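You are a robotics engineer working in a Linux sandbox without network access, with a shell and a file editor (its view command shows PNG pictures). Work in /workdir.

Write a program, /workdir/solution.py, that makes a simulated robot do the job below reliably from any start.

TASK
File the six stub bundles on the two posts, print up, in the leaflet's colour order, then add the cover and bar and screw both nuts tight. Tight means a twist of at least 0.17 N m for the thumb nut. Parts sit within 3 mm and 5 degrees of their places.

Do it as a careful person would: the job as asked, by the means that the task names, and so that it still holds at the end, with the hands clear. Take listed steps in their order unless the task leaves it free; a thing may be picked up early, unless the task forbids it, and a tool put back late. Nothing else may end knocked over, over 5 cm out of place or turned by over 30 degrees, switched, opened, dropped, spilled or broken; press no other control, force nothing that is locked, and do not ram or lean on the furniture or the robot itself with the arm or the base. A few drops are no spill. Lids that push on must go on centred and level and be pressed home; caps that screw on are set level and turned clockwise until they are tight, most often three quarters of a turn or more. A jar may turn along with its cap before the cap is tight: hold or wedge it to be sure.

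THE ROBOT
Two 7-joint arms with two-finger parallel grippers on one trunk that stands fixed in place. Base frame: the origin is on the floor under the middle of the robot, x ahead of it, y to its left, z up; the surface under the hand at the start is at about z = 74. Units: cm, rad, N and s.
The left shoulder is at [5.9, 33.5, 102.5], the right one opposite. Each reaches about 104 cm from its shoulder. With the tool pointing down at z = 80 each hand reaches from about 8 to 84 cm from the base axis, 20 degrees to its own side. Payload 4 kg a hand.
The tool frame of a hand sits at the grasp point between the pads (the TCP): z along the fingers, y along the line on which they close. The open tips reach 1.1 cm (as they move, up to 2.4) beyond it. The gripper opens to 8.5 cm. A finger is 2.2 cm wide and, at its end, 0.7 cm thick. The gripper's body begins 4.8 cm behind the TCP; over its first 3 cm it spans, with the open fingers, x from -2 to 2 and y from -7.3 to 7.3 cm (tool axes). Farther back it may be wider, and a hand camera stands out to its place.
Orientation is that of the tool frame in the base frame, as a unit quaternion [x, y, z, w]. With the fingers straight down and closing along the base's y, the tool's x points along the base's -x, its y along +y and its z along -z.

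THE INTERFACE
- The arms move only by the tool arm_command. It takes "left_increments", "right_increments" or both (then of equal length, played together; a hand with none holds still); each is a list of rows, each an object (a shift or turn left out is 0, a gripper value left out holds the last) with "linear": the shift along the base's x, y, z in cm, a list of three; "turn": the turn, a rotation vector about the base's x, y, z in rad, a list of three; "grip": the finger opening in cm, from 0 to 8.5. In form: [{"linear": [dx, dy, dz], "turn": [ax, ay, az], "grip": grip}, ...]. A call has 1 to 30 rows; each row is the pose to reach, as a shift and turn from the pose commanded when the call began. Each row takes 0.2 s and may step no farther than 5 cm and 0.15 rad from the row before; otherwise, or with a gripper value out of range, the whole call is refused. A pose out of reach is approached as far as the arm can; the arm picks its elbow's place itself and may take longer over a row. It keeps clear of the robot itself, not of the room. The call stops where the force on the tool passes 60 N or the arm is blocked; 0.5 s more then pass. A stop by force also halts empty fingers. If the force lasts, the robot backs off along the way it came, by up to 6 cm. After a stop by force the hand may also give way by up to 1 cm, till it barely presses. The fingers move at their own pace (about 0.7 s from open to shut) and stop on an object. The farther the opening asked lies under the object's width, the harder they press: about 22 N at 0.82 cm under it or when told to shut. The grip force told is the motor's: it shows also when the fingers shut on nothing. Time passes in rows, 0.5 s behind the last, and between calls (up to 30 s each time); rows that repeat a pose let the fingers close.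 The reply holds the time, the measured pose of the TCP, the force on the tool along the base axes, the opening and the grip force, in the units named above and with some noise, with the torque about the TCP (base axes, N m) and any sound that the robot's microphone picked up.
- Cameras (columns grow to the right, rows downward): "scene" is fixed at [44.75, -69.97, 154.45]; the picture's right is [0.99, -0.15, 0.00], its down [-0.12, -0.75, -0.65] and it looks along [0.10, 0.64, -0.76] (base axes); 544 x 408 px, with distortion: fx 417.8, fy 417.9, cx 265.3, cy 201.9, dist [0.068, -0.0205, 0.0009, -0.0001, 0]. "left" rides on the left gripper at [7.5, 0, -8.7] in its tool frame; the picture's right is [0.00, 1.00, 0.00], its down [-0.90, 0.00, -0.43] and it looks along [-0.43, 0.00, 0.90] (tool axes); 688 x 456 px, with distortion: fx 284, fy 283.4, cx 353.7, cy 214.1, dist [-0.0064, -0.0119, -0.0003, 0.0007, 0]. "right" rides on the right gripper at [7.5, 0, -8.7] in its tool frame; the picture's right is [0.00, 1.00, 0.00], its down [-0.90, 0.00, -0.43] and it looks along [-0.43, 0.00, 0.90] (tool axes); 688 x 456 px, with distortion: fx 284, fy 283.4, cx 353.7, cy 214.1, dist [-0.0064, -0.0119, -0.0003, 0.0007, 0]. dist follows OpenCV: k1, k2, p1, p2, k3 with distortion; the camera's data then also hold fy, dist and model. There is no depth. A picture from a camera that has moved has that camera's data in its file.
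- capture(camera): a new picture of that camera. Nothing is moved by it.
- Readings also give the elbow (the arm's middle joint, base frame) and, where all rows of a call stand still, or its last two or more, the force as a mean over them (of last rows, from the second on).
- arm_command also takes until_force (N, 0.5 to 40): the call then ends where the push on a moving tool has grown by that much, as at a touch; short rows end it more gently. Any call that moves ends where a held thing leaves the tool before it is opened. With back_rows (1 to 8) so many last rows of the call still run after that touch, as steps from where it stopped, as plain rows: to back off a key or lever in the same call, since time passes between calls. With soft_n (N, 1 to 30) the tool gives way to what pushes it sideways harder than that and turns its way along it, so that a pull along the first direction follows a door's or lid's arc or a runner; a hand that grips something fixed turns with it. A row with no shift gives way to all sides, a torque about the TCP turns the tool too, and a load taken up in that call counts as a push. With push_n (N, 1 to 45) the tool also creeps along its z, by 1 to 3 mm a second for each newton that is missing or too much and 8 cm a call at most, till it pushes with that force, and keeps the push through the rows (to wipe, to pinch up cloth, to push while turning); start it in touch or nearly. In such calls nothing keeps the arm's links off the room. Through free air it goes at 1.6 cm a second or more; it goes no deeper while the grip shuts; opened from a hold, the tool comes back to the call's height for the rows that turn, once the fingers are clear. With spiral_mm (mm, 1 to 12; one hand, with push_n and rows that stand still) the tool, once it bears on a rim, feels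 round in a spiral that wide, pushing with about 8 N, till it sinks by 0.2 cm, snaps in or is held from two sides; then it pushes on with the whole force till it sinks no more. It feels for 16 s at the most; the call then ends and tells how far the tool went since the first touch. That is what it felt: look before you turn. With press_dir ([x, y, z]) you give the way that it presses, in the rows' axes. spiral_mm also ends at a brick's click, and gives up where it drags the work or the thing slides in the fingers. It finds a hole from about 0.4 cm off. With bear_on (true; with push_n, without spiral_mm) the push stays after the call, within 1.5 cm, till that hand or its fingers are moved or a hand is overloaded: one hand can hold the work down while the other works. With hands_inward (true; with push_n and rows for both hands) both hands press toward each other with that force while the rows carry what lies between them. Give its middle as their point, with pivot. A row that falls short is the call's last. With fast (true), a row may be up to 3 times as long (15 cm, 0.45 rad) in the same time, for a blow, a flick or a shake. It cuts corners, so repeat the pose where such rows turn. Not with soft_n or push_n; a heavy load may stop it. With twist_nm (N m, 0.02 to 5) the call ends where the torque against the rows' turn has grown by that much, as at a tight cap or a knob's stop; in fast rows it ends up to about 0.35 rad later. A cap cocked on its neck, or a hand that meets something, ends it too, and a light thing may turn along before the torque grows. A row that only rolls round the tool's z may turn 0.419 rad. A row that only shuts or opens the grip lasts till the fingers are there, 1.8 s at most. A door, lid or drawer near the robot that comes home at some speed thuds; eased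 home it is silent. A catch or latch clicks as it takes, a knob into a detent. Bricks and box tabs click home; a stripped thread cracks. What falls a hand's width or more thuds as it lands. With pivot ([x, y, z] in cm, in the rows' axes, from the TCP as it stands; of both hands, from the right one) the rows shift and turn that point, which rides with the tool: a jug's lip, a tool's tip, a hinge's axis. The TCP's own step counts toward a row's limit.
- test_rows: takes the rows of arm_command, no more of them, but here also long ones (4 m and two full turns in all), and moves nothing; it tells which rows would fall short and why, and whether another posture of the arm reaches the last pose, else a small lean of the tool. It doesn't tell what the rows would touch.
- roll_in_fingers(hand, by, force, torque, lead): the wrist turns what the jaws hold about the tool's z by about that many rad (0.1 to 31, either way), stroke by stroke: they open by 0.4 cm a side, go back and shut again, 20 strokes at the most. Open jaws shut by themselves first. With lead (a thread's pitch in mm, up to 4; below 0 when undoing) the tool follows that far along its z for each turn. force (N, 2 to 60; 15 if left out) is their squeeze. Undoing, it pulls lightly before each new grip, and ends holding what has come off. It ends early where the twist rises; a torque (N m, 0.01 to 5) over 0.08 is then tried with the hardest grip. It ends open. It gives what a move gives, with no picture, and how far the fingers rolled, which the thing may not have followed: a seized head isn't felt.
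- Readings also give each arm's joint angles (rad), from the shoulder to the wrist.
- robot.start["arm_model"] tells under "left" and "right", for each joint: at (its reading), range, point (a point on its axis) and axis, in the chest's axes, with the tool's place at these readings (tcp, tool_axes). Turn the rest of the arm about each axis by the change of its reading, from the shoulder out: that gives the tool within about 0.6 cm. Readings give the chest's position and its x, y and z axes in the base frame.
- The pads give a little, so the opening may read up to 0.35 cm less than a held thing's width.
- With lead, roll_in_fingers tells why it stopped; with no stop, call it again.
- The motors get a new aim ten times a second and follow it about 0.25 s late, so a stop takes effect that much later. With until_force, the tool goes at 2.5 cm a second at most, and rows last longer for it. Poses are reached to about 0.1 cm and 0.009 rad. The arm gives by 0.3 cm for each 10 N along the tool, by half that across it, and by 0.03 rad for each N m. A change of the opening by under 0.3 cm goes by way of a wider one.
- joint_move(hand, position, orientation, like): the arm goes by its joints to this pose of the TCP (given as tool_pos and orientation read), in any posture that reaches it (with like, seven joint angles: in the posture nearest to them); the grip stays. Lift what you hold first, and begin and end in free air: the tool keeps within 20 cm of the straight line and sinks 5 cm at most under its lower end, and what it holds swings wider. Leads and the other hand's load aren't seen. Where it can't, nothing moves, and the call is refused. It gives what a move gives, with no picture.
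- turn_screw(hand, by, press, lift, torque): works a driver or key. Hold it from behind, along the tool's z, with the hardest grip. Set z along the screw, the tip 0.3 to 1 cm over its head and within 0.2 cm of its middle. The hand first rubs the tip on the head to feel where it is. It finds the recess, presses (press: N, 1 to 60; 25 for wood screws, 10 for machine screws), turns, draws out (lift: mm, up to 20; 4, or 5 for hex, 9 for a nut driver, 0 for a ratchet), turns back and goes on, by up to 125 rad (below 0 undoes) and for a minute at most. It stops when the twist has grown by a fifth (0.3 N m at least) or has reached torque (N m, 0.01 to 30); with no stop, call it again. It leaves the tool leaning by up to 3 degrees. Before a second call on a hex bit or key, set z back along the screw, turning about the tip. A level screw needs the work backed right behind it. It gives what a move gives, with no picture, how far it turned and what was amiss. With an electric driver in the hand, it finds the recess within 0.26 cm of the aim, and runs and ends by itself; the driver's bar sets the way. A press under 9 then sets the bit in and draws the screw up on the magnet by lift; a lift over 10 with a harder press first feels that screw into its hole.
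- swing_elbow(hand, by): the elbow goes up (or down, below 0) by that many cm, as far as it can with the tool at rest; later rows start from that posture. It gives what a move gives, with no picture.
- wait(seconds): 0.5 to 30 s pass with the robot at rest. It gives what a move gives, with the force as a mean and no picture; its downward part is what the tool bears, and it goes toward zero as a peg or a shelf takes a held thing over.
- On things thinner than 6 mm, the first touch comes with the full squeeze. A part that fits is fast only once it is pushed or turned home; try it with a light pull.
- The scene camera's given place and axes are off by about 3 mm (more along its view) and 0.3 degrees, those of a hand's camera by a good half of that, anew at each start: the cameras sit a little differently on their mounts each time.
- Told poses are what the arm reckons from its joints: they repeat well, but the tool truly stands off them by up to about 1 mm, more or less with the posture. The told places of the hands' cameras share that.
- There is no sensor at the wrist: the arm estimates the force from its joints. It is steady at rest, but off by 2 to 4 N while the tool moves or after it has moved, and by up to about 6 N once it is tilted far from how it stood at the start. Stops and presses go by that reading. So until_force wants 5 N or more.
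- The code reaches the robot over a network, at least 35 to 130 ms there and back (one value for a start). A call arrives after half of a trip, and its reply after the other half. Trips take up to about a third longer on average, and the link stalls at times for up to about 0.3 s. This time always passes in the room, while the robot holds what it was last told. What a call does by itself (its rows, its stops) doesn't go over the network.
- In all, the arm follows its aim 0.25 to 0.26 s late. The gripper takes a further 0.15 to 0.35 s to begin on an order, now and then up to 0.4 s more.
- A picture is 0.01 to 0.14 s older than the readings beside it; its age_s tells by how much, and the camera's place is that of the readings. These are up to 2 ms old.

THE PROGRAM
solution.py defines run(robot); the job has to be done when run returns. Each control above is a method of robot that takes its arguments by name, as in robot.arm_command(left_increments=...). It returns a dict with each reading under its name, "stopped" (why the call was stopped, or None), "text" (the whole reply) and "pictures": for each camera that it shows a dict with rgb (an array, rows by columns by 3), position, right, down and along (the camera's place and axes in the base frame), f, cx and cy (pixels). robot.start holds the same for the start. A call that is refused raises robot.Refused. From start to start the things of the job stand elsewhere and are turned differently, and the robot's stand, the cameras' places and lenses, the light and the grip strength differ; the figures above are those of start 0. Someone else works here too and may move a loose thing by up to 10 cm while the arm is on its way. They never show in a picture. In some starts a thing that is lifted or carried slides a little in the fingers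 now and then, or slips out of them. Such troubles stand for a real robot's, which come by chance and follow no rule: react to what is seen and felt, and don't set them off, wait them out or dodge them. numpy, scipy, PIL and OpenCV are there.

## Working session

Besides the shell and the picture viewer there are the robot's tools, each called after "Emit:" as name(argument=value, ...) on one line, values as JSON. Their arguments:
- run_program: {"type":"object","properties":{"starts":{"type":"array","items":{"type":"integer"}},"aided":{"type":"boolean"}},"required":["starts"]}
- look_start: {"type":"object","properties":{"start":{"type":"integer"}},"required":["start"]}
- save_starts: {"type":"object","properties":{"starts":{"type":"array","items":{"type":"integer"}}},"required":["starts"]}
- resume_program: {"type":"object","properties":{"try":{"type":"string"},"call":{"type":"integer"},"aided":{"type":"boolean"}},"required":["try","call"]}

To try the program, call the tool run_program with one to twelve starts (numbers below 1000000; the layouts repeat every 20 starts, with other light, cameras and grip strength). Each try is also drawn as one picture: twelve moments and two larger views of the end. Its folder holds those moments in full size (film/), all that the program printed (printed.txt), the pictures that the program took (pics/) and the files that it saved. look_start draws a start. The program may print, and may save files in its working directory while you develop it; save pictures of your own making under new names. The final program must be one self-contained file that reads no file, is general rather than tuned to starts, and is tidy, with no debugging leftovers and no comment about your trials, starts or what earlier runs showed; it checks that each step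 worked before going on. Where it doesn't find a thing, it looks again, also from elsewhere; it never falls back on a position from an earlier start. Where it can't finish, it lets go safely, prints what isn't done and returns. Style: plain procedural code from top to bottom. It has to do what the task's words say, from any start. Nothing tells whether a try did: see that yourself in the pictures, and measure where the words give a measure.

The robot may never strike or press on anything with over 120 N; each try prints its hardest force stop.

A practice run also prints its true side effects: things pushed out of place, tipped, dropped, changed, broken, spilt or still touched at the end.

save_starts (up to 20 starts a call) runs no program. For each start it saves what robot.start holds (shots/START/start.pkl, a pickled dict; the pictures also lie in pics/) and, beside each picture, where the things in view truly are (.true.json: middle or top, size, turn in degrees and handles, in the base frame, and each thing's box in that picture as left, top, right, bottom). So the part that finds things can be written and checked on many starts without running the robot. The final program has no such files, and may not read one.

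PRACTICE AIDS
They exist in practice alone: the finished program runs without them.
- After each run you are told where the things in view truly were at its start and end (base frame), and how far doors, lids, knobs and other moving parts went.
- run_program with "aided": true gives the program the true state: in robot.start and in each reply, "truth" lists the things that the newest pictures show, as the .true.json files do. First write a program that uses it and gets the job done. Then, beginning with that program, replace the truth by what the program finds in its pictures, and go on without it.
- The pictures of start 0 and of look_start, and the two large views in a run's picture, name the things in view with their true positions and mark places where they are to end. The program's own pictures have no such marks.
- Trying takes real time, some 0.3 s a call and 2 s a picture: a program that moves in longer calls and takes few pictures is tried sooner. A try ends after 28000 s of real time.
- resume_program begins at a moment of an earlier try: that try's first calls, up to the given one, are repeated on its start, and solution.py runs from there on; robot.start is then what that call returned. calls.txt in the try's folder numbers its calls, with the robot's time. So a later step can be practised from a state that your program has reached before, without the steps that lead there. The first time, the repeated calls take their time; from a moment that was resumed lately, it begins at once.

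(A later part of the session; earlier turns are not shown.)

```bash
cd /workdir/dev; ls; wc -l s*.py x2.py z_dbg.py; cat s0_head.py
```

```text
ba0.py
base.py
build.py
dbg.py
e1.py
e2.py
e3.py
ed.py
geo.py
mont.py
off.py
old_base.py
part.sh
s0_head.py
s1_vision.py
s2_motion.py
s3_plan.py
s4_look.py
s5_job.py
show.sh
t1.py
t2.py
t3.py
t4.py
t4.sh
t5.py
t6.py
t7.py
t8.py
t9.py
v1
v2
x1.py
x2.py
z_dbg.py
  159 s0_head.py
  442 s1_vision.py
  200 s2_motion.py
  167 s3_plan.py
  191 s4_look.py
  284 s5_job.py
  109 x2.py
  131 z_dbg.py
 1683 total
"""File six stub bundles on a two-post file, add the cover and the bar, and screw both nuts tight.

Lengths are in cm. A pose is a 4 x 4 matrix in the base frame. The frame of a part lies in the middle
of its top face, with x along the part and y toward its holes.
"""
import itertools

import cv2
import numpy as np
from scipy.optimize import least_squares
from scipy.spatial.transform import Rotation

# The parts: length, width, thickness, and the middles of their holes.
SIZE = {"bundle": (15.0, 5.6, 0.9), "cover": (15.4, 5.8, 0.3), "bar": (11.0, 1.6, 0.5),
        "nut": (2.45, 2.45, 1.4), "file": (18.0, 8.5, 1.4), "leaflet": (42.0, 30.0, 0.4)}
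POSTS = [(-3.5, 1.6), (3.5, 1.6)]
HOLES = {"bundle": POSTS, "cover": POSTS, "bar": [(-3.5, 0.0), (3.5, 0.0)], "nut": [(0.0, 0.0)], "file": []}
POST_HEIGHT, POST_RADIUS = 7.4, 0.25
NUT_COLLAR_HEIGHT, NUT_COLLAR_RADIUS = 0.4, 0.6
REST_HEIGHT = 1.2
LEAFLET_CELL, LEAFLET_SLOPE = (10.2, 8.8), np.radians(60)
THREAD_START, THREAD_PITCH_MM, TIGHTENING_NM = 6.6, 0.8, 0.34

# Hue and its tolerance in degrees, and least saturation, with the table taken as grey.
BUNDLES = ["blue", "green", "orange", "pink", "purple", "yellow"]
COLOUR = {"blue": (211, 22, 0.27), "green": (127, 35, 0.16), "orange": (27, 12, 0.38), "pink": (330, 24, 0.1),
          "purple": (270, 22, 0.18), "yellow": (54, 12, 0.38), "cover": (2, 14, 0.33), "nut": (47, 19, 0.25)}

# The robot.
UP = np.array([0.0, 0.0, 1.0])
DOWN = np.diag([-1.0, 1.0, -1.0])
SIDE = {"left": 1.0, "right": -1.0}
OTHER = {"left": "right", "right": "left"}
UPPER_ARM, FOREARM, WRIST_TO_TOOL = 42.08, 31.44, 30.95
WRIST_REACH = (27.0, 72.8)
ROUGH_TABLE_HEIGHT = 74.0


class Trouble(Exception):
    """A step did not work."""


# ---------------------------------------------------------------- geometry

def turn(vector):
    return Rotation.from_rotvec(np.array(vector, float)).as_matrix()


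def turn_of(matrix):
    return Rotation.from_matrix(matrix[:3, :3]).as_rotvec()


def frame(position=(0, 0, 0), rotation=None):
    pose = np.eye(4)
    pose[:3, 3] = position
    if rotation is not None:
        pose[:3, :3] = rotation
    return pose


def flat(x=0.0, y=0.0, z=0.0, yaw=0.0):
    return frame((x, y, z), turn(UP * yaw))


def raised(pose, height):
    return frame(UP * height) @ pose


def inverse(pose):
    return np.linalg.inv(pose)


def apply(pose, points):
    """Points moved by one pose, or by each of a stack of poses."""
    moved = np.asarray(points, float) @ np.swapaxes(pose[..., :3, :3], -1, -2)
    return moved + (pose[:, None, :3, 3] if pose.ndim == 3 else pose[:3, 3])


def nudged(pose, changes):
    """The pose after a shift and turn along its own axes, or after each of several."""
    changes = np.asarray(changes, float)
    steps = np.zeros(changes.shape[:-1] + (4, 4))
    steps[..., :3, :3], steps[..., :3, 3], steps[..., 3, 3] = turn(changes[..., 3:]), changes[..., :3], 1
    return pose @ steps


def length(vectors):
    return np.linalg.norm(vectors, axis=-1)


def unit(vectors):
    return vectors / np.maximum(length(vectors), 1e-9)[..., None]


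def wrap(angle):
    return (angle + np.pi) % (2 * np.pi) - np.pi


def yaw_of(pose):
    return np.arctan2(pose[1, 0], pose[0, 0])


def tilt_of(pose):
    return np.arccos(np.clip(pose[2, 2], -1, 1))


def apart(first, second):
    """The distance and the angle between two poses."""
    return length(first[:3, 3] - second[:3, 3]), length(turn_of(inverse(first) @ second))


def halfway(first, second):
    step = inverse(first) @ second
    return nudged(first, np.r_[step[:3, 3], turn_of(step)] / 2)


def span(half, step):
    """Values from -half to half, about a step apart, with 0 among them."""
    count = int(round(half / step))
    return np.arange(-count, count + 1) * half / max(count, 1)


def lattice(*axes):
    return np.stack(np.meshgrid(*axes, indexing="ij"), -1).reshape(-1, len(axes)).astype(float)


def box(pose, size):
    """A box, as its middle and half sizes, whose top face lies at the pose."""
    return pose @ flat(z=-size[2] / 2), np.array(size) / 2


def box_distance(solid, points):
    beyond = np.abs(apply(inverse(solid[0]), points)) - solid[1]
    return length(np.maximum(beyond, 0)) + np.minimum(beyond.max(-1), 0)


def box_hides(solid, eye, points):
    """Whether the box lies between the eye and each of the points."""
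    eye, points = apply(inverse(solid[0]), eye), apply(inverse(solid[0]), points)
    way = points - eye + 1e-9
    first, second = (-solid[1] - eye) / way, (solid[1] - eye) / way
    enters, leaves = np.minimum(first, second).max(-1), np.maximum(first, second).min(-1)
    return (enters < leaves) & (enters < 1) & (leaves > 0)


def kind_of(name):
    return "bundle" if name in BUNDLES else name.split()[-1]


def tool(job, hand):
    now = job["now"]
    return frame(now[hand + "_tool_pos"], Rotation.from_quat(now[hand + "_orientation"]).as_matrix())


def tip_reach(opening):
    """How far the finger tips stand beyond the tool point at this opening."""
    return np.interp(opening, [0, 1.6, 3.25, 4.5, 5.65, 7.05, 8.5], [2.39, 2.39, 2.3, 2.15, 1.94, 1.59, 1.09])
```

```bash
cd /workdir/dev; cat s1*.py
```

```text
# ---------------------------------------------------------------- pictures

def camera_pose(view):
    return nudged(view["tool"] @ view["mount"], view["correction"][:6])


def project(view, points):
    """The pixels at which points of the base frame show."""
    lens, (zoom, shift_u, shift_v) = view["lens"], view["correction"][6:]
    local = apply(inverse(camera_pose(view)), points)
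    depth = np.maximum(local[..., 2], 0.05)
    x, y = local[..., 0] / depth, local[..., 1] / depth
    k1, k2, p1, p2, k3 = lens["dist"]
    r2 = np.minimum(x * x + y * y, 2.6)
    gain = 1 + r2 * (k1 + r2 * (k2 + r2 * k3)) + 2 * (p2 * x + p1 * y)
    return np.stack([lens["f"] * (1 + zoom) * (x * gain + p2 * r2) + lens["cx"] + shift_u,
                     lens["fy"] * (1 + zoom) * (y * gain + p1 * r2) + lens["cy"] + shift_v], -1)


def sample(image, pixels):
    columns = np.clip(pixels[..., 0] + 0.5, 0, image.shape[1] - 1).astype(int)
    rows = np.clip(pixels[..., 1] + 0.5, 0, image.shape[0] - 1).astype(int)
    return image[rows, columns]


def gripper_mask(view, opening):
    """The pixels that the hand's own gripper covers, and the rim of the picture."""
    mask = np.ones(view["rgb"].shape[:2], np.uint8)
    mask[3:-3, 3:-3] = 0
    pad, tip = opening / 2, tip_reach(opening)
    hulls = [[(1.1, pad, tip), (1.1, pad + 0.8, tip), (1.1, pad, tip - 3.9), (0.8, pad + 1.9, tip - 3.9)],
             [(1.95, pad - 0.1, tip - 4.5), (1.95, pad + 1.2, tip - 4.5), (1.35, pad + 2.9, tip - 4.6),
              (1.95, pad / 3 + 0.6, -6.2), (1.35, 7.0, -7.0)],
             [(2.0, 0, -5.45), (2.0, 1.5, -5.45), (2.0, 0, -8.0), (2.0, 4.5, -8.0)]]
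    for hull, side in itertools.product(hulls, (-1, 1)):
        corners = [(front * x, side * y, z) for x, y, z in hull for front in (-1, 1)]
        pixels = project(view, apply(view["tool"], corners))
        cv2.fillConvexPoly(mask, cv2.convexHull(pixels.round().astype(np.int32)), 1)
    return cv2.dilate(mask, np.ones((5, 5), np.uint8)) > 0


def edge_directions(image):
    """Cosine and sine of twice the edge's direction at each pixel; near 0 where there is no edge."""
    gx, gy = cv2.Sobel(image, -1, 1, 0) / 8, cv2.Sobel(image, -1, 0, 1) / 8
    xx, yy, xy = (gx * gx).mean(2), (gy * gy).mean(2), (gx * gy).mean(2)
    return np.dstack([yy - xx, -2 * xy]) / (xx + yy + 6.0)[..., None]


def make_view(job, hand, picture):
    """A picture with its camera, its edge directions and its colours."""
    rgb = picture["rgb"].astype(np.float32)
    view = {"rgb": cv2.GaussianBlur(rgb, (0, 0), 0.7), "lens": picture, "tool": tool(job, hand),
            "mount": job["mount"][hand], "correction": job["correction"][hand], "solids": []}
    view["masked"] = gripper_mask(view, job["now"][hand + "_width"])

    smooth = cv2.GaussianBlur(rgb, (0, 0), 1.3)
    view["edges"] = edge_directions(smooth)

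    pixels = project(view, lattice(np.arange(25, 90, 0.5), span(55, 0.5), [job["table"]]))
    table = sample(smooth, pixels[~sample(view["masked"], pixels)]) + 1
    if len(table) < 100:
        table = smooth[::8, ::8].reshape(-1, 3) + 1
    tints = unit(table)
    grey = np.median(table[length(tints - np.median(tints, 0)).argsort()[:len(table) // 2]], 0)
    view["hsv"] = cv2.cvtColor((view["rgb"] + 1) / grey, cv2.COLOR_RGB2HSV)
    return view


def told_camera_pose(picture):
    axes = np.array([picture["right"], picture["down"], picture["along"]]).T
    return frame(picture["position"], Rotation.from_matrix(axes).as_matrix())


def look(job, hand):
    return make_view(job, hand, job["robot"].capture(camera=hand)["pictures"][hand])


def visible(view, points):
    seen = ~sample(view["masked"], project(view, points))
    for solid in view["solids"]:
        seen &= ~box_hides(solid, camera_pose(view)[:3, 3], points)
    return seen


def likeness(view, name):
    """How well each pixel suits the surface of the part, from 0 to 1."""
    hue, saturation, value = cv2.split(view["hsv"])
    if name == "file":
        return np.clip((0.95 - value) / 0.5, 0, 1) * (saturation < 0.3)
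    if name == "bar":
        return (saturation < 0.27).astype(np.float32)
    middle, tolerance, least = COLOUR[name.split()[-1]]
    return ((np.abs((hue - middle + 180) % 360 - 180) < tolerance) & (saturation > least)).astype(np.float32)


# ---------------------------------------------------------------- fitting outlines to pictures

def circle(middle, radius, count):
    """An outline is a list of rows: a point, and the counter-clockwise direction of the edge there."""
    angles = np.arange(count) * 2 * np.pi / count
    cos, sin, zero = np.cos(angles), np.sin(angles), np.zeros(count)
    return np.stack([middle[0] + radius * cos, middle[1] + radius * sin, zero, -sin, cos, zero], 1)


def rim(kind, grown=0.0):
    """The outline of a part's top face."""
    a, b = SIZE[kind][0] / 2 + grown, SIZE[kind][1] / 2 + grown
    if kind == "nut":
        return circle((0, 0), a, 36)
    z = -0.1 if kind == "file" else 0.0
    sides = [(x, s * b, z, -s, 0, 0) for s in (-1, 1) for x in np.linspace(0.4 - a, a - 0.4, 22)]
    ends = [(s * a, y, z, 0, s, 0) for s in (-1, 1) for y in np.linspace(0.3 - b, b - 0.3, 12)]
    return np.array(sides + ends, float)


def outline(kind):
    radius = 0.275 if kind == "nut" else 0.325
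    return np.vstack([rim(kind)] + [circle(hole, radius, 12) for hole in HOLES[kind]])


def in_picture(view, model, pose):
    """The pixels of an outline and its directions there."""
    pixels = project(view, apply(pose, model[:, :3]))
    return pixels, unit(project(view, apply(pose, model[:, :3] + 0.01 * model[:, 3:])) - pixels)


def edge_match(view, model, poses):
    """For each pose and each point of the outline, how well an edge of the picture runs along it there."""
    pixels, along = in_picture(view, model, poses)
    edges = sample(view["edges"], pixels)
    match = edges[..., 0] * (along[..., 0] ** 2 - along[..., 1] ** 2) + edges[..., 1] * 2 * along.prod(-1)
    return np.where(sample(view["masked"], pixels), 0.4, match)


def best_match(view, model, poses):
    return poses[edge_match(view, model[::2], poses).mean(1).argmax()]


def find_edges(view, model, pose, reach):
    """For each point of an outline: the edge's pixel within reach, its normal, and a weight."""
    pixels, along = in_picture(view, model, pose)
    across = along[:, ::-1] * [1, -1]
    steps = np.arange(-reach - 1.0, reach + 1.01, 0.25)
    profile = 0
    for aside in (-1.2, 0.0, 1.2):
        where = ((pixels + aside * along)[:, None] + steps[:, None] * across[:, None]).astype(np.float32)
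        profile = profile + cv2.remap(view["rgb"], where[..., 0], where[..., 1], cv2.INTER_CUBIC) / 3
    slope = np.sqrt(((profile[:, 4:] - profile[:, :-4]) ** 2).mean(2))
    peaks = np.where((slope[:, 1:-1] >= slope[:, :-2]) & (slope[:, 1:-1] >= slope[:, 2:]), slope[:, 1:-1], 0)
    rows, best = np.arange(len(model)), (peaks * np.exp(-0.5 * (steps[3:-3] / reach) ** 2)).argmax(1)
    before, top, after = (slope[rows, best + i] for i in range(3))
    offset = steps[3:-3][best] + 0.125 * np.clip((after - before) / np.maximum(2 * top - before - after, 1e-6), -1, 1)
    weight = np.clip((peaks[rows, best] - 2.0) / 5.0, 0, 1) * visible(view, apply(pose, model[:, :3]))
    return pixels + offset[:, None] * across, across, weight


def edge_errors(view, model, pose, edges):
    return ((project(view, apply(pose, model[:, :3])) - edges[0]) * edges[1]).sum(-1)


def trust(view, model, pose):
    """Weights that are low where a side face shows beside the edge and may be taken for it."""
    toward_eye = unit(apply(inverse(pose), camera_pose(view)[:3, 3]) - model[:, :3])
    return np.where((np.cross(model[:, 3:], UP) * toward_eye).sum(1) > 0.02, 0.3, 1.0)


def refine(view, model, start, doubt, expected=None):
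    """The pose that fits the edges, and the share of the outline that bears it out.

    doubt tells how far each of the six coordinates may be from the expected pose.
    """
    expected = start if expected is None else expected
    offset = inverse(expected) @ start
    change, stiffness = np.r_[offset[:3, 3], turn_of(offset)], np.diag(1 / np.square(doubt))
    for reach in (4.0, 2.5, 1.5):
        edges = find_edges(view, model, nudged(expected, change), reach)
        for _ in range(4):
            errors = edge_errors(view, model, nudged(expected, change + np.eye(7, 6, -1) * 1e-4), edges)
            slopes, errors = (errors[1:] - errors[0]) / 1e-4, errors[0]
            weight = edges[2] * trust(view, model, start) / (1 + (errors / (0.3 * reach)) ** 2)
            change = change - np.linalg.solve((slopes * weight) @ slopes.T + stiffness,
                                              (slopes * weight) @ errors + stiffness @ change)
    pose = nudged(expected, change)
    seen = max(visible(view, apply(pose, model[:, :3])).sum(), 0.45 * len(model))
    return pose, ((np.abs(errors) < 1.0) & (edges[2] > 0.15)).sum() / seen


def mean_over(view, image, pose, points):
    """The mean of an image over the visible ones of a part's points; 0 if none is visible."""
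    points = apply(pose, points[:, :3])
    values = sample(image, project(view, points))[visible(view, points)]
    return float(values.mean()) if len(values) else 0.0


def marks(view, kind, pose):
    """How clearly the cover's white label, or another part's dark holes, show where they belong."""
    if kind == "cover":
        label = lattice(span(3.4, 0.4), [-1.9, -0.4], [0])
        return 0.3 * mean_over(view, view["hsv"][..., 1] < 0.3, pose, label)
    value = view["hsv"][..., 2]
    inside = mean_over(view, value, pose, np.vstack([circle(hole, 0.13, 8) for hole in HOLES[kind]]))
    around = mean_over(view, value, pose, np.vstack([circle(hole, 0.58, 12) for hole in HOLES[kind]]))
    return (around - inside) / max(around, 0.01)


def colour_match(view, name, pose):
    kind, like = kind_of(name), likeness(view, name)
    inside = mean_over(view, like, pose, rim(kind, -0.35))
    return inside if kind == "bar" else inside - 0.5 * mean_over(view, like, pose, rim(kind, 1.3))


def fit_part(view, name, guess, heights=(0.0,), room=1.0):
    """The pose of a part that lies near the guess, and the belief in it from 0 to 1."""
    kind, model = kind_of(name), outline(kind_of(name))
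    step = np.clip(length(camera_pose(view)[:3, 3] - guess[:3, 3]) / 90, 0.15, 0.3)
    yaws = [0] if kind == "nut" else span(0.12, step / 7)
    changes = lattice(span(room, step), span(room, step), [0], [0], [0], yaws)
    eye = camera_pose(view)[:3, 3]
    sight = (guess[:3, 3] - eye) / (guess[2, 3] - eye[2])
    pose = best_match(view, rim(kind), np.vstack([nudged(frame(sight * h) @ guess, changes) for h in heights]))
    doubt = [1.0, 1.0, 0.25, 0.005, 0.005, 0.2]
    if kind in ("bundle", "cover"):
        pose = refine(view, rim(kind), pose, doubt)[0]
        pose = max(pose, pose @ flat(yaw=np.pi), key=lambda way: marks(view, kind, way))
    pose, support = refine(view, model, pose, doubt)
    marked = np.clip(marks(view, kind, pose) / 0.2, 0, 1)
    return pose, support * marked * np.clip(colour_match(view, name, pose) / 0.7, 0, 1)


def likely_places(view, name, height, count):
    """Rough poses at which the part's top face may lie at this height, by its colour and outline."""
    kind, cell = kind_of(name), 0.25 if kind_of(name) in ("bar", "nut") else 0.5
    eye = camera_pose(view)[:3, 3]
    xs, ys = np.arange(15, 102, cell), eye[1] + span(1.2 * (eye[2] - height), cell)
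    points = lattice(xs, ys, [height]).reshape(len(xs), len(ys), 3).swapaxes(0, 1)
    pixels, seen = project(view, points), visible(view, points)
    colour = cv2.GaussianBlur(sample(likeness(view, name), pixels) * seen, (0, 0), 0.8)
    if colour.sum() * cell ** 2 < 0.3 * SIZE[kind][0] * SIZE[kind][1]:
        return []
    edges = edge_directions(cv2.GaussianBlur(sample(view["rgb"], pixels), (0, 0), 0.8) * 0.12 / cell)
    edges = edges * seen[..., None]
    model, half = rim(kind), int((np.hypot(*SIZE[kind][:2]) / 2 + 2) / cell)
    yaws = [0.0] if kind == "nut" else np.arange(0, np.pi, cell / 3.5)
    responses = np.zeros((len(yaws),) + colour.shape, np.float32)
    for response, yaw in zip(responses, yaws):
        twice = 2 * (np.arctan2(model[:, 4], model[:, 3]) + yaw)
        probes = [(colour, rim(kind, -0.5), 1.0), (colour, rim(kind, 1.0), 0.0 if kind == "bar" else -1.0),
                  (edges[..., 0], model, np.cos(twice)), (edges[..., 1], model, np.sin(twice))]
        for image, where, weight in probes[:2] if kind in ("bundle", "cover") else probes:
            template = np.zeros((2 * half + 1, 2 * half + 1), np.float32)
            cells = (apply(flat(yaw=yaw), where[:, :3]) / cell).round().astype(int) + half
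            np.add.at(template, (cells[:, 1], cells[:, 0]), weight / len(where))
            response += cv2.filter2D(image, -1, template, borderType=cv2.BORDER_CONSTANT)
    best, places = responses.max(0), []
    while len(places) < count and best.max() > 0.3:
        at = np.unravel_index(best.argmax(), best.shape)
        places.append(flat(*points[at], yaws[responses[:, at[0], at[1]].argmax()]))
        best[length(points - points[at]) < 2.0] = 0
    return places


# ---------------------------------------------------------------- parts that lie askew

def corners_of(kind):
    a, b, thickness = SIZE[kind]
    if kind == "nut":
        depths = NUT_COLLAR_HEIGHT / 2, thickness - NUT_COLLAR_HEIGHT / 2
        return np.vstack([circle((0, 0), a / 2, 12)[:, :3] - UP * depth for depth in depths])
    return lattice([-a / 2, a / 2], [-b / 2, b / 2], [0, -thickness])


def other_face(kind, pose):
    return pose @ frame(-UP * SIZE[kind][2], DOWN)


def height_over(supports, points):
    """For each set of points, its least height over the boxes that stand beneath it."""
    heights = []
    for middle, half in supports:
        local = apply(inverse(middle), points)
        heights.append(np.where((np.abs(local[..., :2]) < half[:2] - 0.4).all(-1), local[..., 2] - half[2], 99))
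    return np.min(heights, (0, -1))


def search(kind, misfit, eye, ground, yaws, supports):
    """The resting pose with the least misfit near the line from the eye to a point of the ground, and that misfit."""
    random, count, (a, b, thickness) = np.random.default_rng(0), len(yaws), SIZE[kind]
    body = np.vstack([corners_of(kind), lattice(span(a * 0.35, 1.3), [-0.35 * b, 0.35 * b], [-thickness])])
    supports = [solid for solid in supports if box_distance(solid, ground) < a / 2 + 6]
    sight = (eye - ground) / (eye - ground)[2]
    pitches = random.uniform(-0.9, 0.9, count) * random.choice([0, 0.5, 1], count)
    rolls = random.choice([0, 0, np.pi / 2], count) + random.normal(0, 0.07 * b, count)
    poses = np.repeat(frame(ground)[None], count, 0)
    poses[:, :3, :3] = Rotation.from_euler("ZYX", np.c_[yaws, pitches, rolls]).as_matrix()
    poses[:, :3, 3] += poses[:, :3, 0] * random.normal(0, a / 10, (count, 1)) + poses[:, :3, 2] * thickness / 2
    poses[:, :3, 3] -= sight * height_over(supports, apply(poses, body))[:, None]
    for scale in 0.9 ** np.arange(28):
        gaps = height_over(supports, apply(poses, body))
        misfits = misfit(poses) + 0.5 * np.clip(-gaps - 0.2, 0, None) + 0.05 * np.clip(gaps - 0.2, 0, 2)
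        best = poses[misfits.argsort()[:20]]
        steps = random.normal(size=(300, 7)) * (random.random((300, 7)) < 0.4) * scale
        poses = nudged(np.repeat(best, 15, 0), steps[:, :6] * [0.6, 0.4, 0.4, 0.8 / b, 1.5 / a, 0.8 / a])
        poses[:, :3, 3] += sight * steps[:, 6:]
        poses = np.vstack([best, poses])
    return max(best[0], other_face(kind, best[0]), key=lambda pose: pose[2, 2]), misfits.min()


def patches(view, name):
    """The borders of the picture's patches of the part's colour."""
    mask = (likeness(view, name) * ~view["masked"]).astype(np.uint8)
    mask = cv2.morphologyEx(cv2.medianBlur(mask, 3), cv2.MORPH_CLOSE, np.ones((7, 7), np.uint8))
    borders = cv2.findContours(mask, cv2.RETR_EXTERNAL, cv2.CHAIN_APPROX_NONE)[0]
    return [border[:, 0] for border in borders if cv2.contourArea(border) > 25 * SIZE[kind_of(name)][0]]


def coloured_fits(views, name, table, supports):
    """Poses at which the part's silhouette fills patches of its colour in all the views, each with its misfit."""
    kind, ways = kind_of(name), circle((0, 0), 1, 24)[:, :2].T
    ground = lattice(np.arange(15, 102, 0.5), span(65, 0.5), [table + 0.3])
    views = [(view, patches(view, name)) for view in views]
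    ground_pixels = project(views[0][0], ground)
    for patch in sorted(views[0][1], key=len)[::-1][:8]:
        off = length(ground_pixels - patch.mean(0))
        middle = ground[off.argmin()]
        if off.min() > 10:
            continue
        seen = [(view, min(found, key=lambda other: length(other.mean(0) - project(view, middle + UP))))
                for view, found in views if found]

        def misfit(poses):
            corners, total = apply(poses, corners_of(kind)), 0
            for view, border in seen:
                errors = (project(view, corners) @ ways).max(1) - (border @ ways).max(0)
                total += np.log1p((errors / 2.5) ** 2).mean(1)
            return total / len(seen)

        yield search(kind, misfit, camera_pose(views[0][0])[:3, 3], middle, span(np.pi / 2, 0.002), supports)


def bar_fits(views, table, supports):
    """Poses at which all the views show the edges and the holes of the bar, each with its misfit."""
    top, thickness = rim("bar")[::2], SIZE["bar"][2]
    model = np.vstack([top, top - [0, 0, thickness, 0, 0, 0]])
    faces = np.repeat([UP, -UP], len(top), 0), np.cross(model[:, 3:], UP)
    spots = np.array([(x + step, y, 0) for step in (0, -0.8, 0.8) for x, y in HOLES["bar"]])

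    def misfit(poses):
        total = 0
        for view in views:
            eye = apply(inverse(poses), camera_pose(view)[None, :3, 3])
            shown = np.any([((eye - model[:, :3]) * normals).sum(-1) > 0 for normals in faces], 0)
            points = spots - UP * thickness * (eye[..., 2:] < 0)
            _, saturation, value = sample(view["hsv"], project(view, apply(poses, points))).T
            holes = np.clip(2.5 * (1 - value[:2] / np.minimum(value[2:4], value[4:])), 0, 1).min(0)
            edges = np.average(edge_match(view, model, poses), 1, shown)
            total += (0.6 * edges + 0.4 * holes) * (saturation[2:] < 0.27).mean(0)
        return 1 - total / len(views) + 0.1 * np.abs(poses[:, 2, 1] * poses[:, 2, 2])

    eye, grounds = camera_pose(views[0])[:3, 3], []
    for height in (table + 0.5, table + 4.0, table + 7.5):
        for guess in likely_places(views[0], "bar", height, 4):
            ground = eye + (guess[:3, 3] - eye) * (eye[2] - table - 0.2) / (eye[2] - height)
            if all(length(ground - other) > 1.0 for other in grounds):
                grounds.append(ground)
                yield search("bar", misfit, eye, ground, yaw_of(guess) + span(0.05, 0.0001), supports)


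# ---------------------------------------------------------------- the file and the leaflet

def stack_height(stack):
    return sum(SIZE[kind_of(name)][2] for name in stack if kind_of(name) != "nut")


def plates_of(stack):
    return [name for name in stack if kind_of(name) in ("bundle", "cover")]


def file_outline(view, pose, stack):
    """The edges of the base and the flanks of the posts that this camera sees past the stack."""
    eye = apply(inverse(pose), camera_pose(view)[:3, 3])
    base, pile = rim("file"), stack_height(plates_of(stack))
    model = [base, base[trust(view, base, pose) < 1] - [0, 0, SIZE["file"][2] - 0.2, 0, 0, 0]]
    for x, y in POSTS:
        aside = POST_RADIUS * unit(np.cross(UP, [x, y, 0] - eye))
        heights = np.linspace(POST_HEIGHT - 0.35, stack_height(stack) + 0.3, 8)
        model.append([np.r_[[x, y, z] + side * aside, UP] for side in (-1, 1) for z in heights])
    model = np.vstack(model)
    return model[~box_hides(box(flat(z=pile), (15.6, 6.0, pile)), eye, model[:, :3])]


def fit_file(view, guess, stack, room):
    """The pose of the file near the guess, and the belief in it from 0 to 1.

    The stack has play on the posts, so its top is left out of the last, fine fit.
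    """
    top = [rim(kind_of(name)) + [0, 0, stack_height(plates_of(stack)), 0, 0, 0] for name in plates_of(stack)[-1:]]
    model = np.vstack([file_outline(view, guess, stack)] + top)
    step = np.clip(length(camera_pose(view)[:3, 3] - guess[:3, 3]) / 140, 0.12, 0.3)
    changes = lattice(span(room, step), span(room, step), [0], [0], [0], span(room / 9, step / 8))
    pose, support = max((refine(view, model, start, [1.0, 1.0, 0.05, 0.001, 0.001, 0.2])
                         for start in (guess, best_match(view, model, nudged(guess, changes)))), key=lambda fit: fit[1])
    return refine(view, file_outline(view, pose, stack), pose, [0.1, 0.1, 0.03, 0.001, 0.001, 0.015])[0], support


def post_support(view, pose):
    """The share of the bare posts' flanks that show as edges."""
    model = file_outline(view, pose, [])
    model = model[model[:, 5] == 1]
    edges = find_edges(view, model, pose, 1.5)
    return float(np.mean(edges[2] * (np.abs(edge_errors(view, model, pose, edges)) < 1.5)))


def read_leaflet(view, table):
    """The leaflet's pose and the colours of its steps 2 to 7; None if it can't be read."""
    darkest = view["rgb"].min(2) + 1
    paper = cv2.morphologyEx(darkest, cv2.MORPH_CLOSE, np.ones((61, 61), np.uint8))
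    ink = cv2.GaussianBlur(np.minimum(1 - darkest / paper, 0.5) * ~view["masked"], (0, 0), 2.5)
    across, up = LEAFLET_CELL
    cells = np.array([((column - 1.5) * across, (1 - row) * up - 1.2, 0) for row in range(3) for column in range(4)])
    drawn = (cells[:, None] + [(-2, 0.8, 0), (2, -0.4, 0), (0, -1.5, 0)]).reshape(-1, 3)
    blank = (cells[:, None] + [(0.5, 3.4, 0), (-3.5, -3.6, 0), (4.3, 1.4, 0)]).reshape(-1, 3)
    best, pose = -1.0, None
    for yaw in span(0.6, 0.05) - np.pi / 2:
        sloped = flat(yaw=yaw) @ frame(rotation=turn([LEAFLET_SLOPE, 0, 0])) @ flat(y=SIZE["leaflet"][1] / 2)
        feet = lattice(np.arange(65, 110, 0.7), span(55, 0.7), [table])
        inked, bare = (sample(ink, project(view, feet[:, None] + apply(sloped, spots))) for spots in (drawn, blank))
        score = inked.mean(1) - bare.mean(1)
        if score.max() > best:
            best, pose = score.max(), frame(feet[score.argmax()]) @ sloped
    changes = lattice(span(1.2, 0.3), span(1.2, 0.3), span(1.2, 0.6), [0], span(0.06, 0.03), span(0.04, 0.02))
    pose = best_match(view, rim("leaflet"), nudged(pose, changes))
    pose = refine(view, rim("leaflet"), pose, [0.5, 0.5, 0.5, 0.03, 0.03, 0.03])[0]

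    white = np.median(sample(view["rgb"], project(view, apply(pose, blank))), 0)
    page = dict(view, hsv=cv2.cvtColor((view["rgb"] + 1) / white, cv2.COLOR_RGB2HSV))
    slab = lattice(span(2.0, 0.4), span(0.4, 0.2), [0])
    slabs = [cell + apply(flat(y=0.25 + 0.18 * step, yaw=-0.3), slab) for step, cell in enumerate(cells[1:7])]
    shares = np.array([[mean_over(page, likeness(page, name), pose, points) for name in BUNDLES] for points in slabs])
    order = [BUNDLES[i] for i in shares.argmax(1)]
    return (pose, order) if sorted(order) == BUNDLES and shares.max(1).min() > 0.3 else None
```

```bash
cd /workdir/dev; cat s2*.py
```

```text
# ---------------------------------------------------------------- reach and room

def tool_pose(position, yaw, lean=(0, 0, 0)):
    return frame(position, turn(lean) @ turn(UP * yaw) @ DOWN)


def lean_and_yaw(pose):
    axis = np.cross(-UP, pose[:3, 2])
    lean = unit(axis) * np.arctan2(length(axis), -pose[2, 2])
    return lean, yaw_of(turn(-lean) @ pose[:3, :3] @ DOWN)


def wrist_way(job, hand, pose):
    """From the shoulder to the wrist, with the tool at this pose."""
    return pose[..., :3, 3] - WRIST_TO_TOOL * pose[..., :3, 2] - job["shoulder"][hand]


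def bearing(job, hand, point):
    way = point - job["shoulder"][hand]
    return np.arctan2(way[1], way[0])


def wrist_posture(job, hand, pose):
    """With the elbow up: the sine of the wrist's downward bend, and the hand's roll from mid-range."""
    way = wrist_way(job, hand, pose)
    cosine = (way @ way + FOREARM ** 2 - UPPER_ARM ** 2) / (2 * length(way) * FOREARM)
    aside = unit(np.cross(UP, way))
    hinge = np.cross(turn(aside * np.arccos(np.clip(cosine, -1, 1))) @ unit(way), pose[:3, 2])
    return hinge @ aside, np.arctan2(hinge @ pose[:3, 0], -hinge @ pose[:3, 1])


def reachable(job, hand, pose):
    if not WRIST_REACH[0] < length(wrist_way(job, hand, pose)) <= WRIST_REACH[1]:
        return False
    bend, roll = wrist_posture(job, hand, pose)
    return bend > 0.3 and abs(roll) < 2.85


def within_reach(job, hand, pose, pivot=(0, 0, 2.0)):
    """The pose, leaned outward about a point of the tool by as much as the arm's length calls for."""
    point = apply(pose, pivot)
    for _ in range(250):
        way = wrist_way(job, hand, pose)
        if length(way) <= WRIST_REACH[1]:
            break
        pose = frame(point, turn(0.004 * unit(np.cross(way, UP)))) @ frame(-point) @ pose
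    return pose


def solids_of(job, name):
    pose = job["things"][name]
    if name == "rest":
        rails = [box(pose @ flat(x=x), (1.0, 12.0, REST_HEIGHT)) for x in (-2, 2)]
        return rails + [box(pose @ flat(y=4.3, z=-0.6), (12.0, 1.0, 0.6))]
    solids = [box(pose, SIZE[kind_of(name)])]
    if name == "file":
        pile = stack_height(job["stack"])
        solids += [box(pose @ flat(z=pile), SIZE["cover"][:2] + (pile + 0.1,))]
        solids += [box(pose @ flat(x, y, POST_HEIGHT), (2.5 if post in job["nutted"] else 0.6,) * 2 + (POST_HEIGHT,))
                   for post, (x, y) in enumerate(POSTS)]
    return solids


def obstacles(job, *left_out):
    return [solid for name in job["things"] if name not in left_out for solid in solids_of(job, name)]


def hand_balls(opening, load=None):
    """Balls (x, y, z, radius), in the tool's frame, that fill the hand, its camera and what it holds."""
    pad, tip = opening / 2, tip_reach(opening)
    half = [(x, pad + 0.35, tip - 0.35 - back, 0.35) for x in (-0.75, 0, 0.75) for back in (0, 0.7, 1.4)]
    half += [(0, pad + 0.9, tip - 3.0, 1.1), (0, pad + 1.4, tip - 5.2, 1.7), (0, 0.6 * pad + 2.7, -6.5, 2.0),
             (5.5, 2.5, -15, 3.0)]
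    balls = half + [(x, -y, z, radius) for x, y, z, radius in half]
    balls += [(0, 0, -8.5, 3.7), (0, 0, -13, 4.8), (0, 0, -19, 4.8), (0, 0, -25, 5.0), (8, 0, -9.9, 3.2),
              (-5, 0, -12, 2.8)]
    if load:
        kind = kind_of(load["name"])
        radius = SIZE[kind][2] / 2
        balls += [(*point, radius) for point in apply(load["held"], rim(kind)[::2, :3] - UP * radius)]
    return np.array(balls)


def lowest_of(balls, pose):
    return (apply(pose, balls[:, :3])[:, 2] - balls[:, 3]).min()


def clearance(solids, balls, poses):
    middles = apply(poses, balls[:, :3])
    return min([(box_distance(solid, middles) - balls[:, 3]).min() for solid in solids], default=99.0)


# ---------------------------------------------------------------- moving

def send(job, hand, rows, **options):
    job["now"] = job["robot"].arm_command(**{hand + "_increments": rows}, **options)
    return job["now"]["stopped"]


def holding(job):
    load = job["load"]
    return bool(load) and job["now"][load["hand"] + "_width"] > load["width"] - 0.3


def path(job, hand, corners, step=4.5):
    """Tool poses, a row apart, from the present one through the corners; the hand rolls the way it can."""
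    start, poses = tool(job, hand), []
    roll = -SIDE[hand] * job["now"][hand + "_joint angles"][6]
    roll += wrap(wrist_posture(job, hand, start)[1] - roll)
    for goal in corners:
        (lean, yaw), (new_lean, new_yaw) = lean_and_yaw(start), lean_and_yaw(goal)
        way, swing = goal[:3, 3] - start[:3, 3], wrap(new_yaw - yaw)
        if abs(swing) > 0.1 or length(way[:2]) > 3:
            new_roll = wrist_posture(job, hand, goal)[1]
            needed = new_roll - roll + bearing(job, hand, goal[:3, 3]) - bearing(job, hand, start[:3, 3])
            swing, roll = needed + wrap(swing - needed), new_roll
        count = int(max(length(way) / step, (abs(swing) + length(new_lean - lean)) / 0.14)) + 1
        poses += [tool_pose(start[:3, 3] + share * way, yaw + share * swing, lean + share * (new_lean - lean))
                  for share in np.arange(1, count + 1) / count]
        start = goal
    return poses


def follow(job, hand, poses, grip=None, touch=None):
    """Go through the poses. With touch (N), stop at a touch and tell whether there was one."""
    options = {"until_force": touch} if touch else {}
    for first in range(0, len(poses), 21):
        aim, piece = job["aim"][hand], poses[first:first + 21]
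        rows = [{"linear": (pose[:3, 3] - aim[:3, 3]).tolist(), "turn": turn_of(pose @ inverse(aim)).tolist()}
                for pose in piece]
        if grip is not None and first == 0:
            rows[0]["grip"] = float(grip)
        stopped = send(job, hand, rows, **options)
        # Rows count from the commanded pose, which is known only through what was asked and what is measured.
        reached = tool(job, hand)
        distance, angle = apart(piece[-1], reached)
        job["aim"][hand] = reached if stopped or distance > 0.4 or angle > 0.02 else halfway(piece[-1], reached)
        if job["load"] and not holding(job):
            raise Trouble("it left the fingers")
        if stopped and not touch:
            raise Trouble(stopped)
        if stopped:
            return True
    return False


def move(job, hand, goal, step=4.5, grip=None, touch=None):
    return follow(job, hand, path(job, hand, [goal], step), grip, touch)


def above_everything(job, hand, pose):
    """The pose, raised till the hand and its load would pass over the posts."""
    lowest = lowest_of(hand_balls(4.0, job["load"]), pose)
    top = job["table"] + SIZE["file"][2] + POST_HEIGHT
    return within_reach(job, hand, raised(pose, max(0.0, top + 1.6 - lowest)))


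def travel(job, hand, goal, grip=None):
    """Go to the goal by the first route that keeps clear of the known things, and come to rest."""
    start = tool(job, hand)
    first, last = above_everything(job, hand, start), above_everything(job, hand, goal)
    inward = [frame(-unit(wrist_way(job, hand, pose) * [1, 1, 0]) * 12 + 3 * UP) @ pose for pose in (first, last)]
    solids = obstacles(job, job["load"] and job["load"]["name"])
    balls = hand_balls(max(job["now"][hand + "_width"], grip or 0), job["load"])
    enough = min(1.5, clearance(solids, balls, np.array([start, goal])) - 0.1)
    routes = [[goal], [first, goal], [last, goal], [first, last, goal], [first, *inward, last, goal]]
    route = max(routes, key=lambda way: min(enough, clearance(solids, balls, np.array(path(job, hand, way, 1.0)))))
    follow(job, hand, path(job, hand, route) + [goal], grip)
    if apart(tool(job, hand), goal)[0] > 1.0 or apart(tool(job, hand), goal)[1] > 0.06:
        raise Trouble("the %s arm fell short of its goal" % hand)


def centre_on(job, hand, goal):
    """Repeat a small move till the finger tips stand where the goal has them."""
    for _ in range(3):
        follow(job, hand, path(job, hand, [goal], 2.0) + [goal])
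        off = apply(tool(job, hand), (0, 0, 2)) - apply(goal, (0, 0, 2))
        if length(off[:2]) < 0.05 and apart(tool(job, hand), goal)[1] < 0.008:
            return


def set_grip(job, hand, opening):
    send(job, hand, [{"grip": float(opening)}])


def rise(job, hand):
    pose = tool(job, hand)
    if apart(pose, above_everything(job, hand, pose))[0] > 0.5:
        follow(job, hand, path(job, hand, [within_reach(job, hand, raised(pose, 1.0)),
                                           above_everything(job, hand, pose)]))


def park(job, hand):
    place = job["shoulder"][hand] + [30, SIDE[hand] * 16, 0]
    if length(tool(job, hand)[:3, 3] - place) > 3:
        rise(job, hand)
        roll = np.clip(-SIDE[hand] * job["now"][hand + "_joint angles"][6], -2.4, 2.4)
        travel(job, hand, tool_pose(place, bearing(job, hand, place) + np.pi + roll))
```

```bash
cd /workdir/dev; cat s3*.py
```

```text
# ---------------------------------------------------------------- choosing grasps and places

def opening_for(kind):
    return SIZE[kind][1] + 1.3


def on_table(job, name, pose):
    return tilt_of(pose) < 0.03 and pose[2, 3] - SIZE[kind_of(name)][2] < job["table"] + 0.2


def grasp_of(kind, yaw=0.0, pitch=0.0, roll=0.0, shift=0.0, bite=0.0):
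    """The tool's pose in a part's frame, closing across its width.

    The tips go past its top edges by the bite or, with none given, down to what the part lies on.
    """
    width, thickness = SIZE[kind][1:]
    sine, cosine = abs(np.sin(roll)), np.cos(roll)
    if bite:
        depth = (sine * width - cosine * thickness) / 2 + bite
    else:
        depth = (thickness / 2 - sine * (width / 2 + 0.7) - {"bundle": 0.05, "nut": 0.15}.get(kind, 0.02)) / cosine
    tips = frame((shift - 0.8 * np.clip(pitch / 0.3, -1, 1), 0, 1.1 * abs(np.sin(pitch)) - depth), turn([0, pitch, 0]) @ DOWN)
    return flat(z=-thickness / 2, yaw=yaw) @ frame(rotation=turn([roll, 0, 0])) @ tips @ flat(z=-tip_reach(width))


def held_squarely(kind, held):
    """Whether a part that sits so in the fingers can be slid down the posts."""
    width, thickness = SIZE[kind][1:]
    slant, bite = held @ frame(rotation=DOWN), tip_reach(width) - held[2, 3]
    return (tilt_of(slant) < 0.08 and abs(slant[1, 2]) * width < 0.15 and abs(held[0, 3]) < 0.9
            and 0.4 * thickness < bite < thickness + 0.3)


def grasp_yaws(kind):
    return np.arange(12) * np.pi / 6 if kind == "nut" else [0.0, np.pi]


def grasp_room(job, name, pose, opening=None):
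    """The room that the open hand has at this pose, and on its way there."""
    balls = hand_balls(opening or opening_for(kind_of(name)))
    way = np.array([pose @ flat(z=-back) for back in (0, 1, 3, 6, 9)])
    bulky = balls[balls[:, 3] > 1.5]
    return min(clearance(obstacles(job, name), balls, way), lowest_of(bulky, pose) - job["table"] - 1.0,
               clearance(obstacles(job, name), bulky, way) - 0.5)


def closing_room(job, name, pose):
    """The room that the finger tips have, also over the table, while they close at this pose."""
    balls = np.vstack([hand_balls(SIZE[kind_of(name)][1]), hand_balls(opening_for(kind_of(name)))])
    return min(clearance(obstacles(job, name), balls, pose) + 0.1, lowest_of(balls, pose) - job["table"])


def seats(job, name):
    """Where the part may end, in the file's frame, each with the post that a nut would take."""
    kind = kind_of(name)
    top = stack_height(job["stack"]) + SIZE[kind][2]
    if kind == "nut":
        return [(flat(x, y, THREAD_START + SIZE[kind][2], yaw), post) for post, (x, y) in enumerate(POSTS)
                for yaw in grasp_yaws(kind) if post not in job["nutted"]]
    if kind == "bar":
        return [(flat(0, POSTS[0][1], top, yaw), None) for yaw in (0, np.pi)]
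    return [(flat(z=top), None)]


def over_posts(job, hand, name, held, seat, gap):
    """The tool's pose that brings the held part's underside this far above the tips of the posts."""
    thickness = SIZE[kind_of(name)][2]
    part = job["things"]["file"] @ raised(seat, POST_HEIGHT + gap + thickness - seat[2, 3])
    return within_reach(job, hand, part @ inverse(held), apply(held, -UP * thickness))


def choose_seat(job, hand, name, held, start):
    """The seat that this hand can best bring the part to, its post, and the tilt that it takes; or None."""
    options = []
    for seat, post in seats(job, name):
        if length(apply(job["things"]["file"], seat[:3, 3]) - job["shoulder"][hand]) > WRIST_REACH[1] + 6:
            continue
        pose = over_posts(job, hand, name, held, seat, 0.3)
        tilt = tilt_of(pose @ held)
        if (tilt < (0.06 if kind_of(name) == "nut" else 0.02) and reachable(job, hand, pose)
                and clearance(solids_of(job, "leaflet"), hand_balls(7.0), np.array([pose, raised(pose, -7)])) > 0.3):
            turning = abs(wrist_posture(job, hand, pose)[1] - wrist_posture(job, hand, start)[1])
            options.append((turning + 100 * tilt + 0.3 * wrist_posture(job, hand, pose)[1] ** 2, seat, post, tilt))
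    return min(options, key=lambda option: option[0])[1:] if options else None


def grasp_slants(kind, lying):
    """Choices of pitch, roll, shift and bite, each with its cost, the plainest first."""
    width, thickness = SIZE[kind][1:]
    steepest = (thickness - 0.25) / (width + 0.8) if lying else 0.36
    slants = lattice(span(0.84, 0.06), [0] if kind == "nut" else span(steepest, 0.03),
                     {"nut": [0], "bar": [-4, 0, 4]}.get(kind, span(4.4, 2.2)), [0] if lying else [0.42, 0.62, 0.82])
    costs = np.abs(slants[:, :3]) @ [3.0, 2 * width, 1.4 / width] + 2 * slants[:, 0] ** 2 + 4 * slants[:, 1] ** 2
    if not lying:
        upright = (np.abs(slants[:, :3]) * [1, width, 1] < [0.07, 0.15, 1]).all(1)
        costs += 3 * np.abs(slants[:, 3] - np.where(upright, thickness - 0.05, 0.82))
    return zip(np.sort(costs), slants[costs.argsort()])


def choose_grasp(job, name, part):
    """The hand and the tool's pose to take a part with, square and fit for filing it if that can be; or None."""
    kind, lying = kind_of(name), on_table(job, name, part)
    least, best = np.inf, None
    for cost, slant in grasp_slants(kind, lying):
        if cost > least:
            break
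        slanted = grasp_of(kind, 0.0, *slant)
        square = held_squarely(kind, inverse(slanted))
        if cost + 3 * (not square) > least:
            continue
        for hand, yaw in itertools.product(SIDE, grasp_yaws(kind)):
            pose = part @ flat(yaw=yaw) @ slanted
            if not reachable(job, hand, pose):
                continue
            room = 9.0 if lying else closing_room(job, name, pose)
            room = min(room, grasp_room(job, name, pose)) if room > 0 else room
            total = cost + 0.1 * wrist_posture(job, hand, pose)[1] ** 2 + 40 * max(0.0, 0.25 - room)
            total += 0.2 * (hand != job["hand"])
            if room > 0 and total < least:
                choice = square and choose_seat(job, hand, name, inverse(pose) @ part, pose)
                total += min(2.5, 100 * choice[2]) if choice else 3
                if total < least:
                    least, best = total, (hand, pose)
    return best


def free_places(job, name):
    """Poses for the part on bare table, within the area that the things were found in, and their room."""
    kind = kind_of(name)
    spots = [spot for spot in lattice(np.arange(30, 75, 2.0), span(46, 2.0))
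             if cv2.pointPolygonTest(job["area"], tuple(spot), True) > 1.0]
    poses = np.array([flat(z=job["table"] + SIZE[kind][2], yaw=yaw) for yaw in np.arange(12) * np.pi / 6])
    poses = np.repeat(poses[None], len(spots), 0)
    poses[:, :, :2, 3] = np.array(spots)[:, None]
    poses = poses.reshape(-1, 4, 4)
    face = apply(poses, lattice(span(SIZE[kind][0] / 2, 1.8), span(SIZE[kind][1] / 2, 1.5), [0]))
    room = np.min([box_distance(solid, face).min(1) for solid in obstacles(job, name)], 0)
    return poses[room > 1.5], room[room > 1.5]


def without_roll(held):
    """How the part would sit if its sides lay flat on the pads."""
    return held @ frame(rotation=turn([np.arctan(held[1, 2] / held[1, 1]), 0, 0]))


def choose_place(job, load, shunned):
    """The tool's pose to set the load down so that a hand can take it upright and file it."""
    hand, name, kind = load["hand"], load["name"], kind_of(load["name"])
    start = tool(job, hand)
    places, room = free_places(job, name)
    poses = places @ inverse(without_roll(load["held"]))
    turning = np.abs(wrap(np.arctan2(poses[:, 1, 1], poses[:, 0, 1]) - np.arctan2(start[1, 1], start[0, 1])))
    costs = (length(poses[:, :3, 3] - start[:3, 3]) + length(places[:, :3, 3] - job["things"]["file"][:3, 3])
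             + 12 * turning + 15 * np.maximum(0, 4.5 - room))
    for place, pose in zip(places[costs.argsort()], poses[costs.argsort()]):
        if not reachable(job, hand, raised(pose, 3)) or any(apart(pose, other)[0] < 10 for other in shunned):
            continue
        for taker, yaw in itertools.product(SIDE, (0, np.pi)):
            grasp = grasp_of(kind, yaw)
            taking = place @ grasp
            if (length(wrist_way(job, taker, taking)) < WRIST_REACH[1] - 2 and reachable(job, taker, taking)
                    and abs(wrist_posture(job, taker, taking)[1]) < 2.5 and grasp_room(job, name, taking) > 0.7
                    and grasp_room(job, name, pose) > 0.5 and choose_seat(job, taker, name, inverse(grasp), taking)):
                return pose
    raise Trouble("there is no free place to set it down")
```

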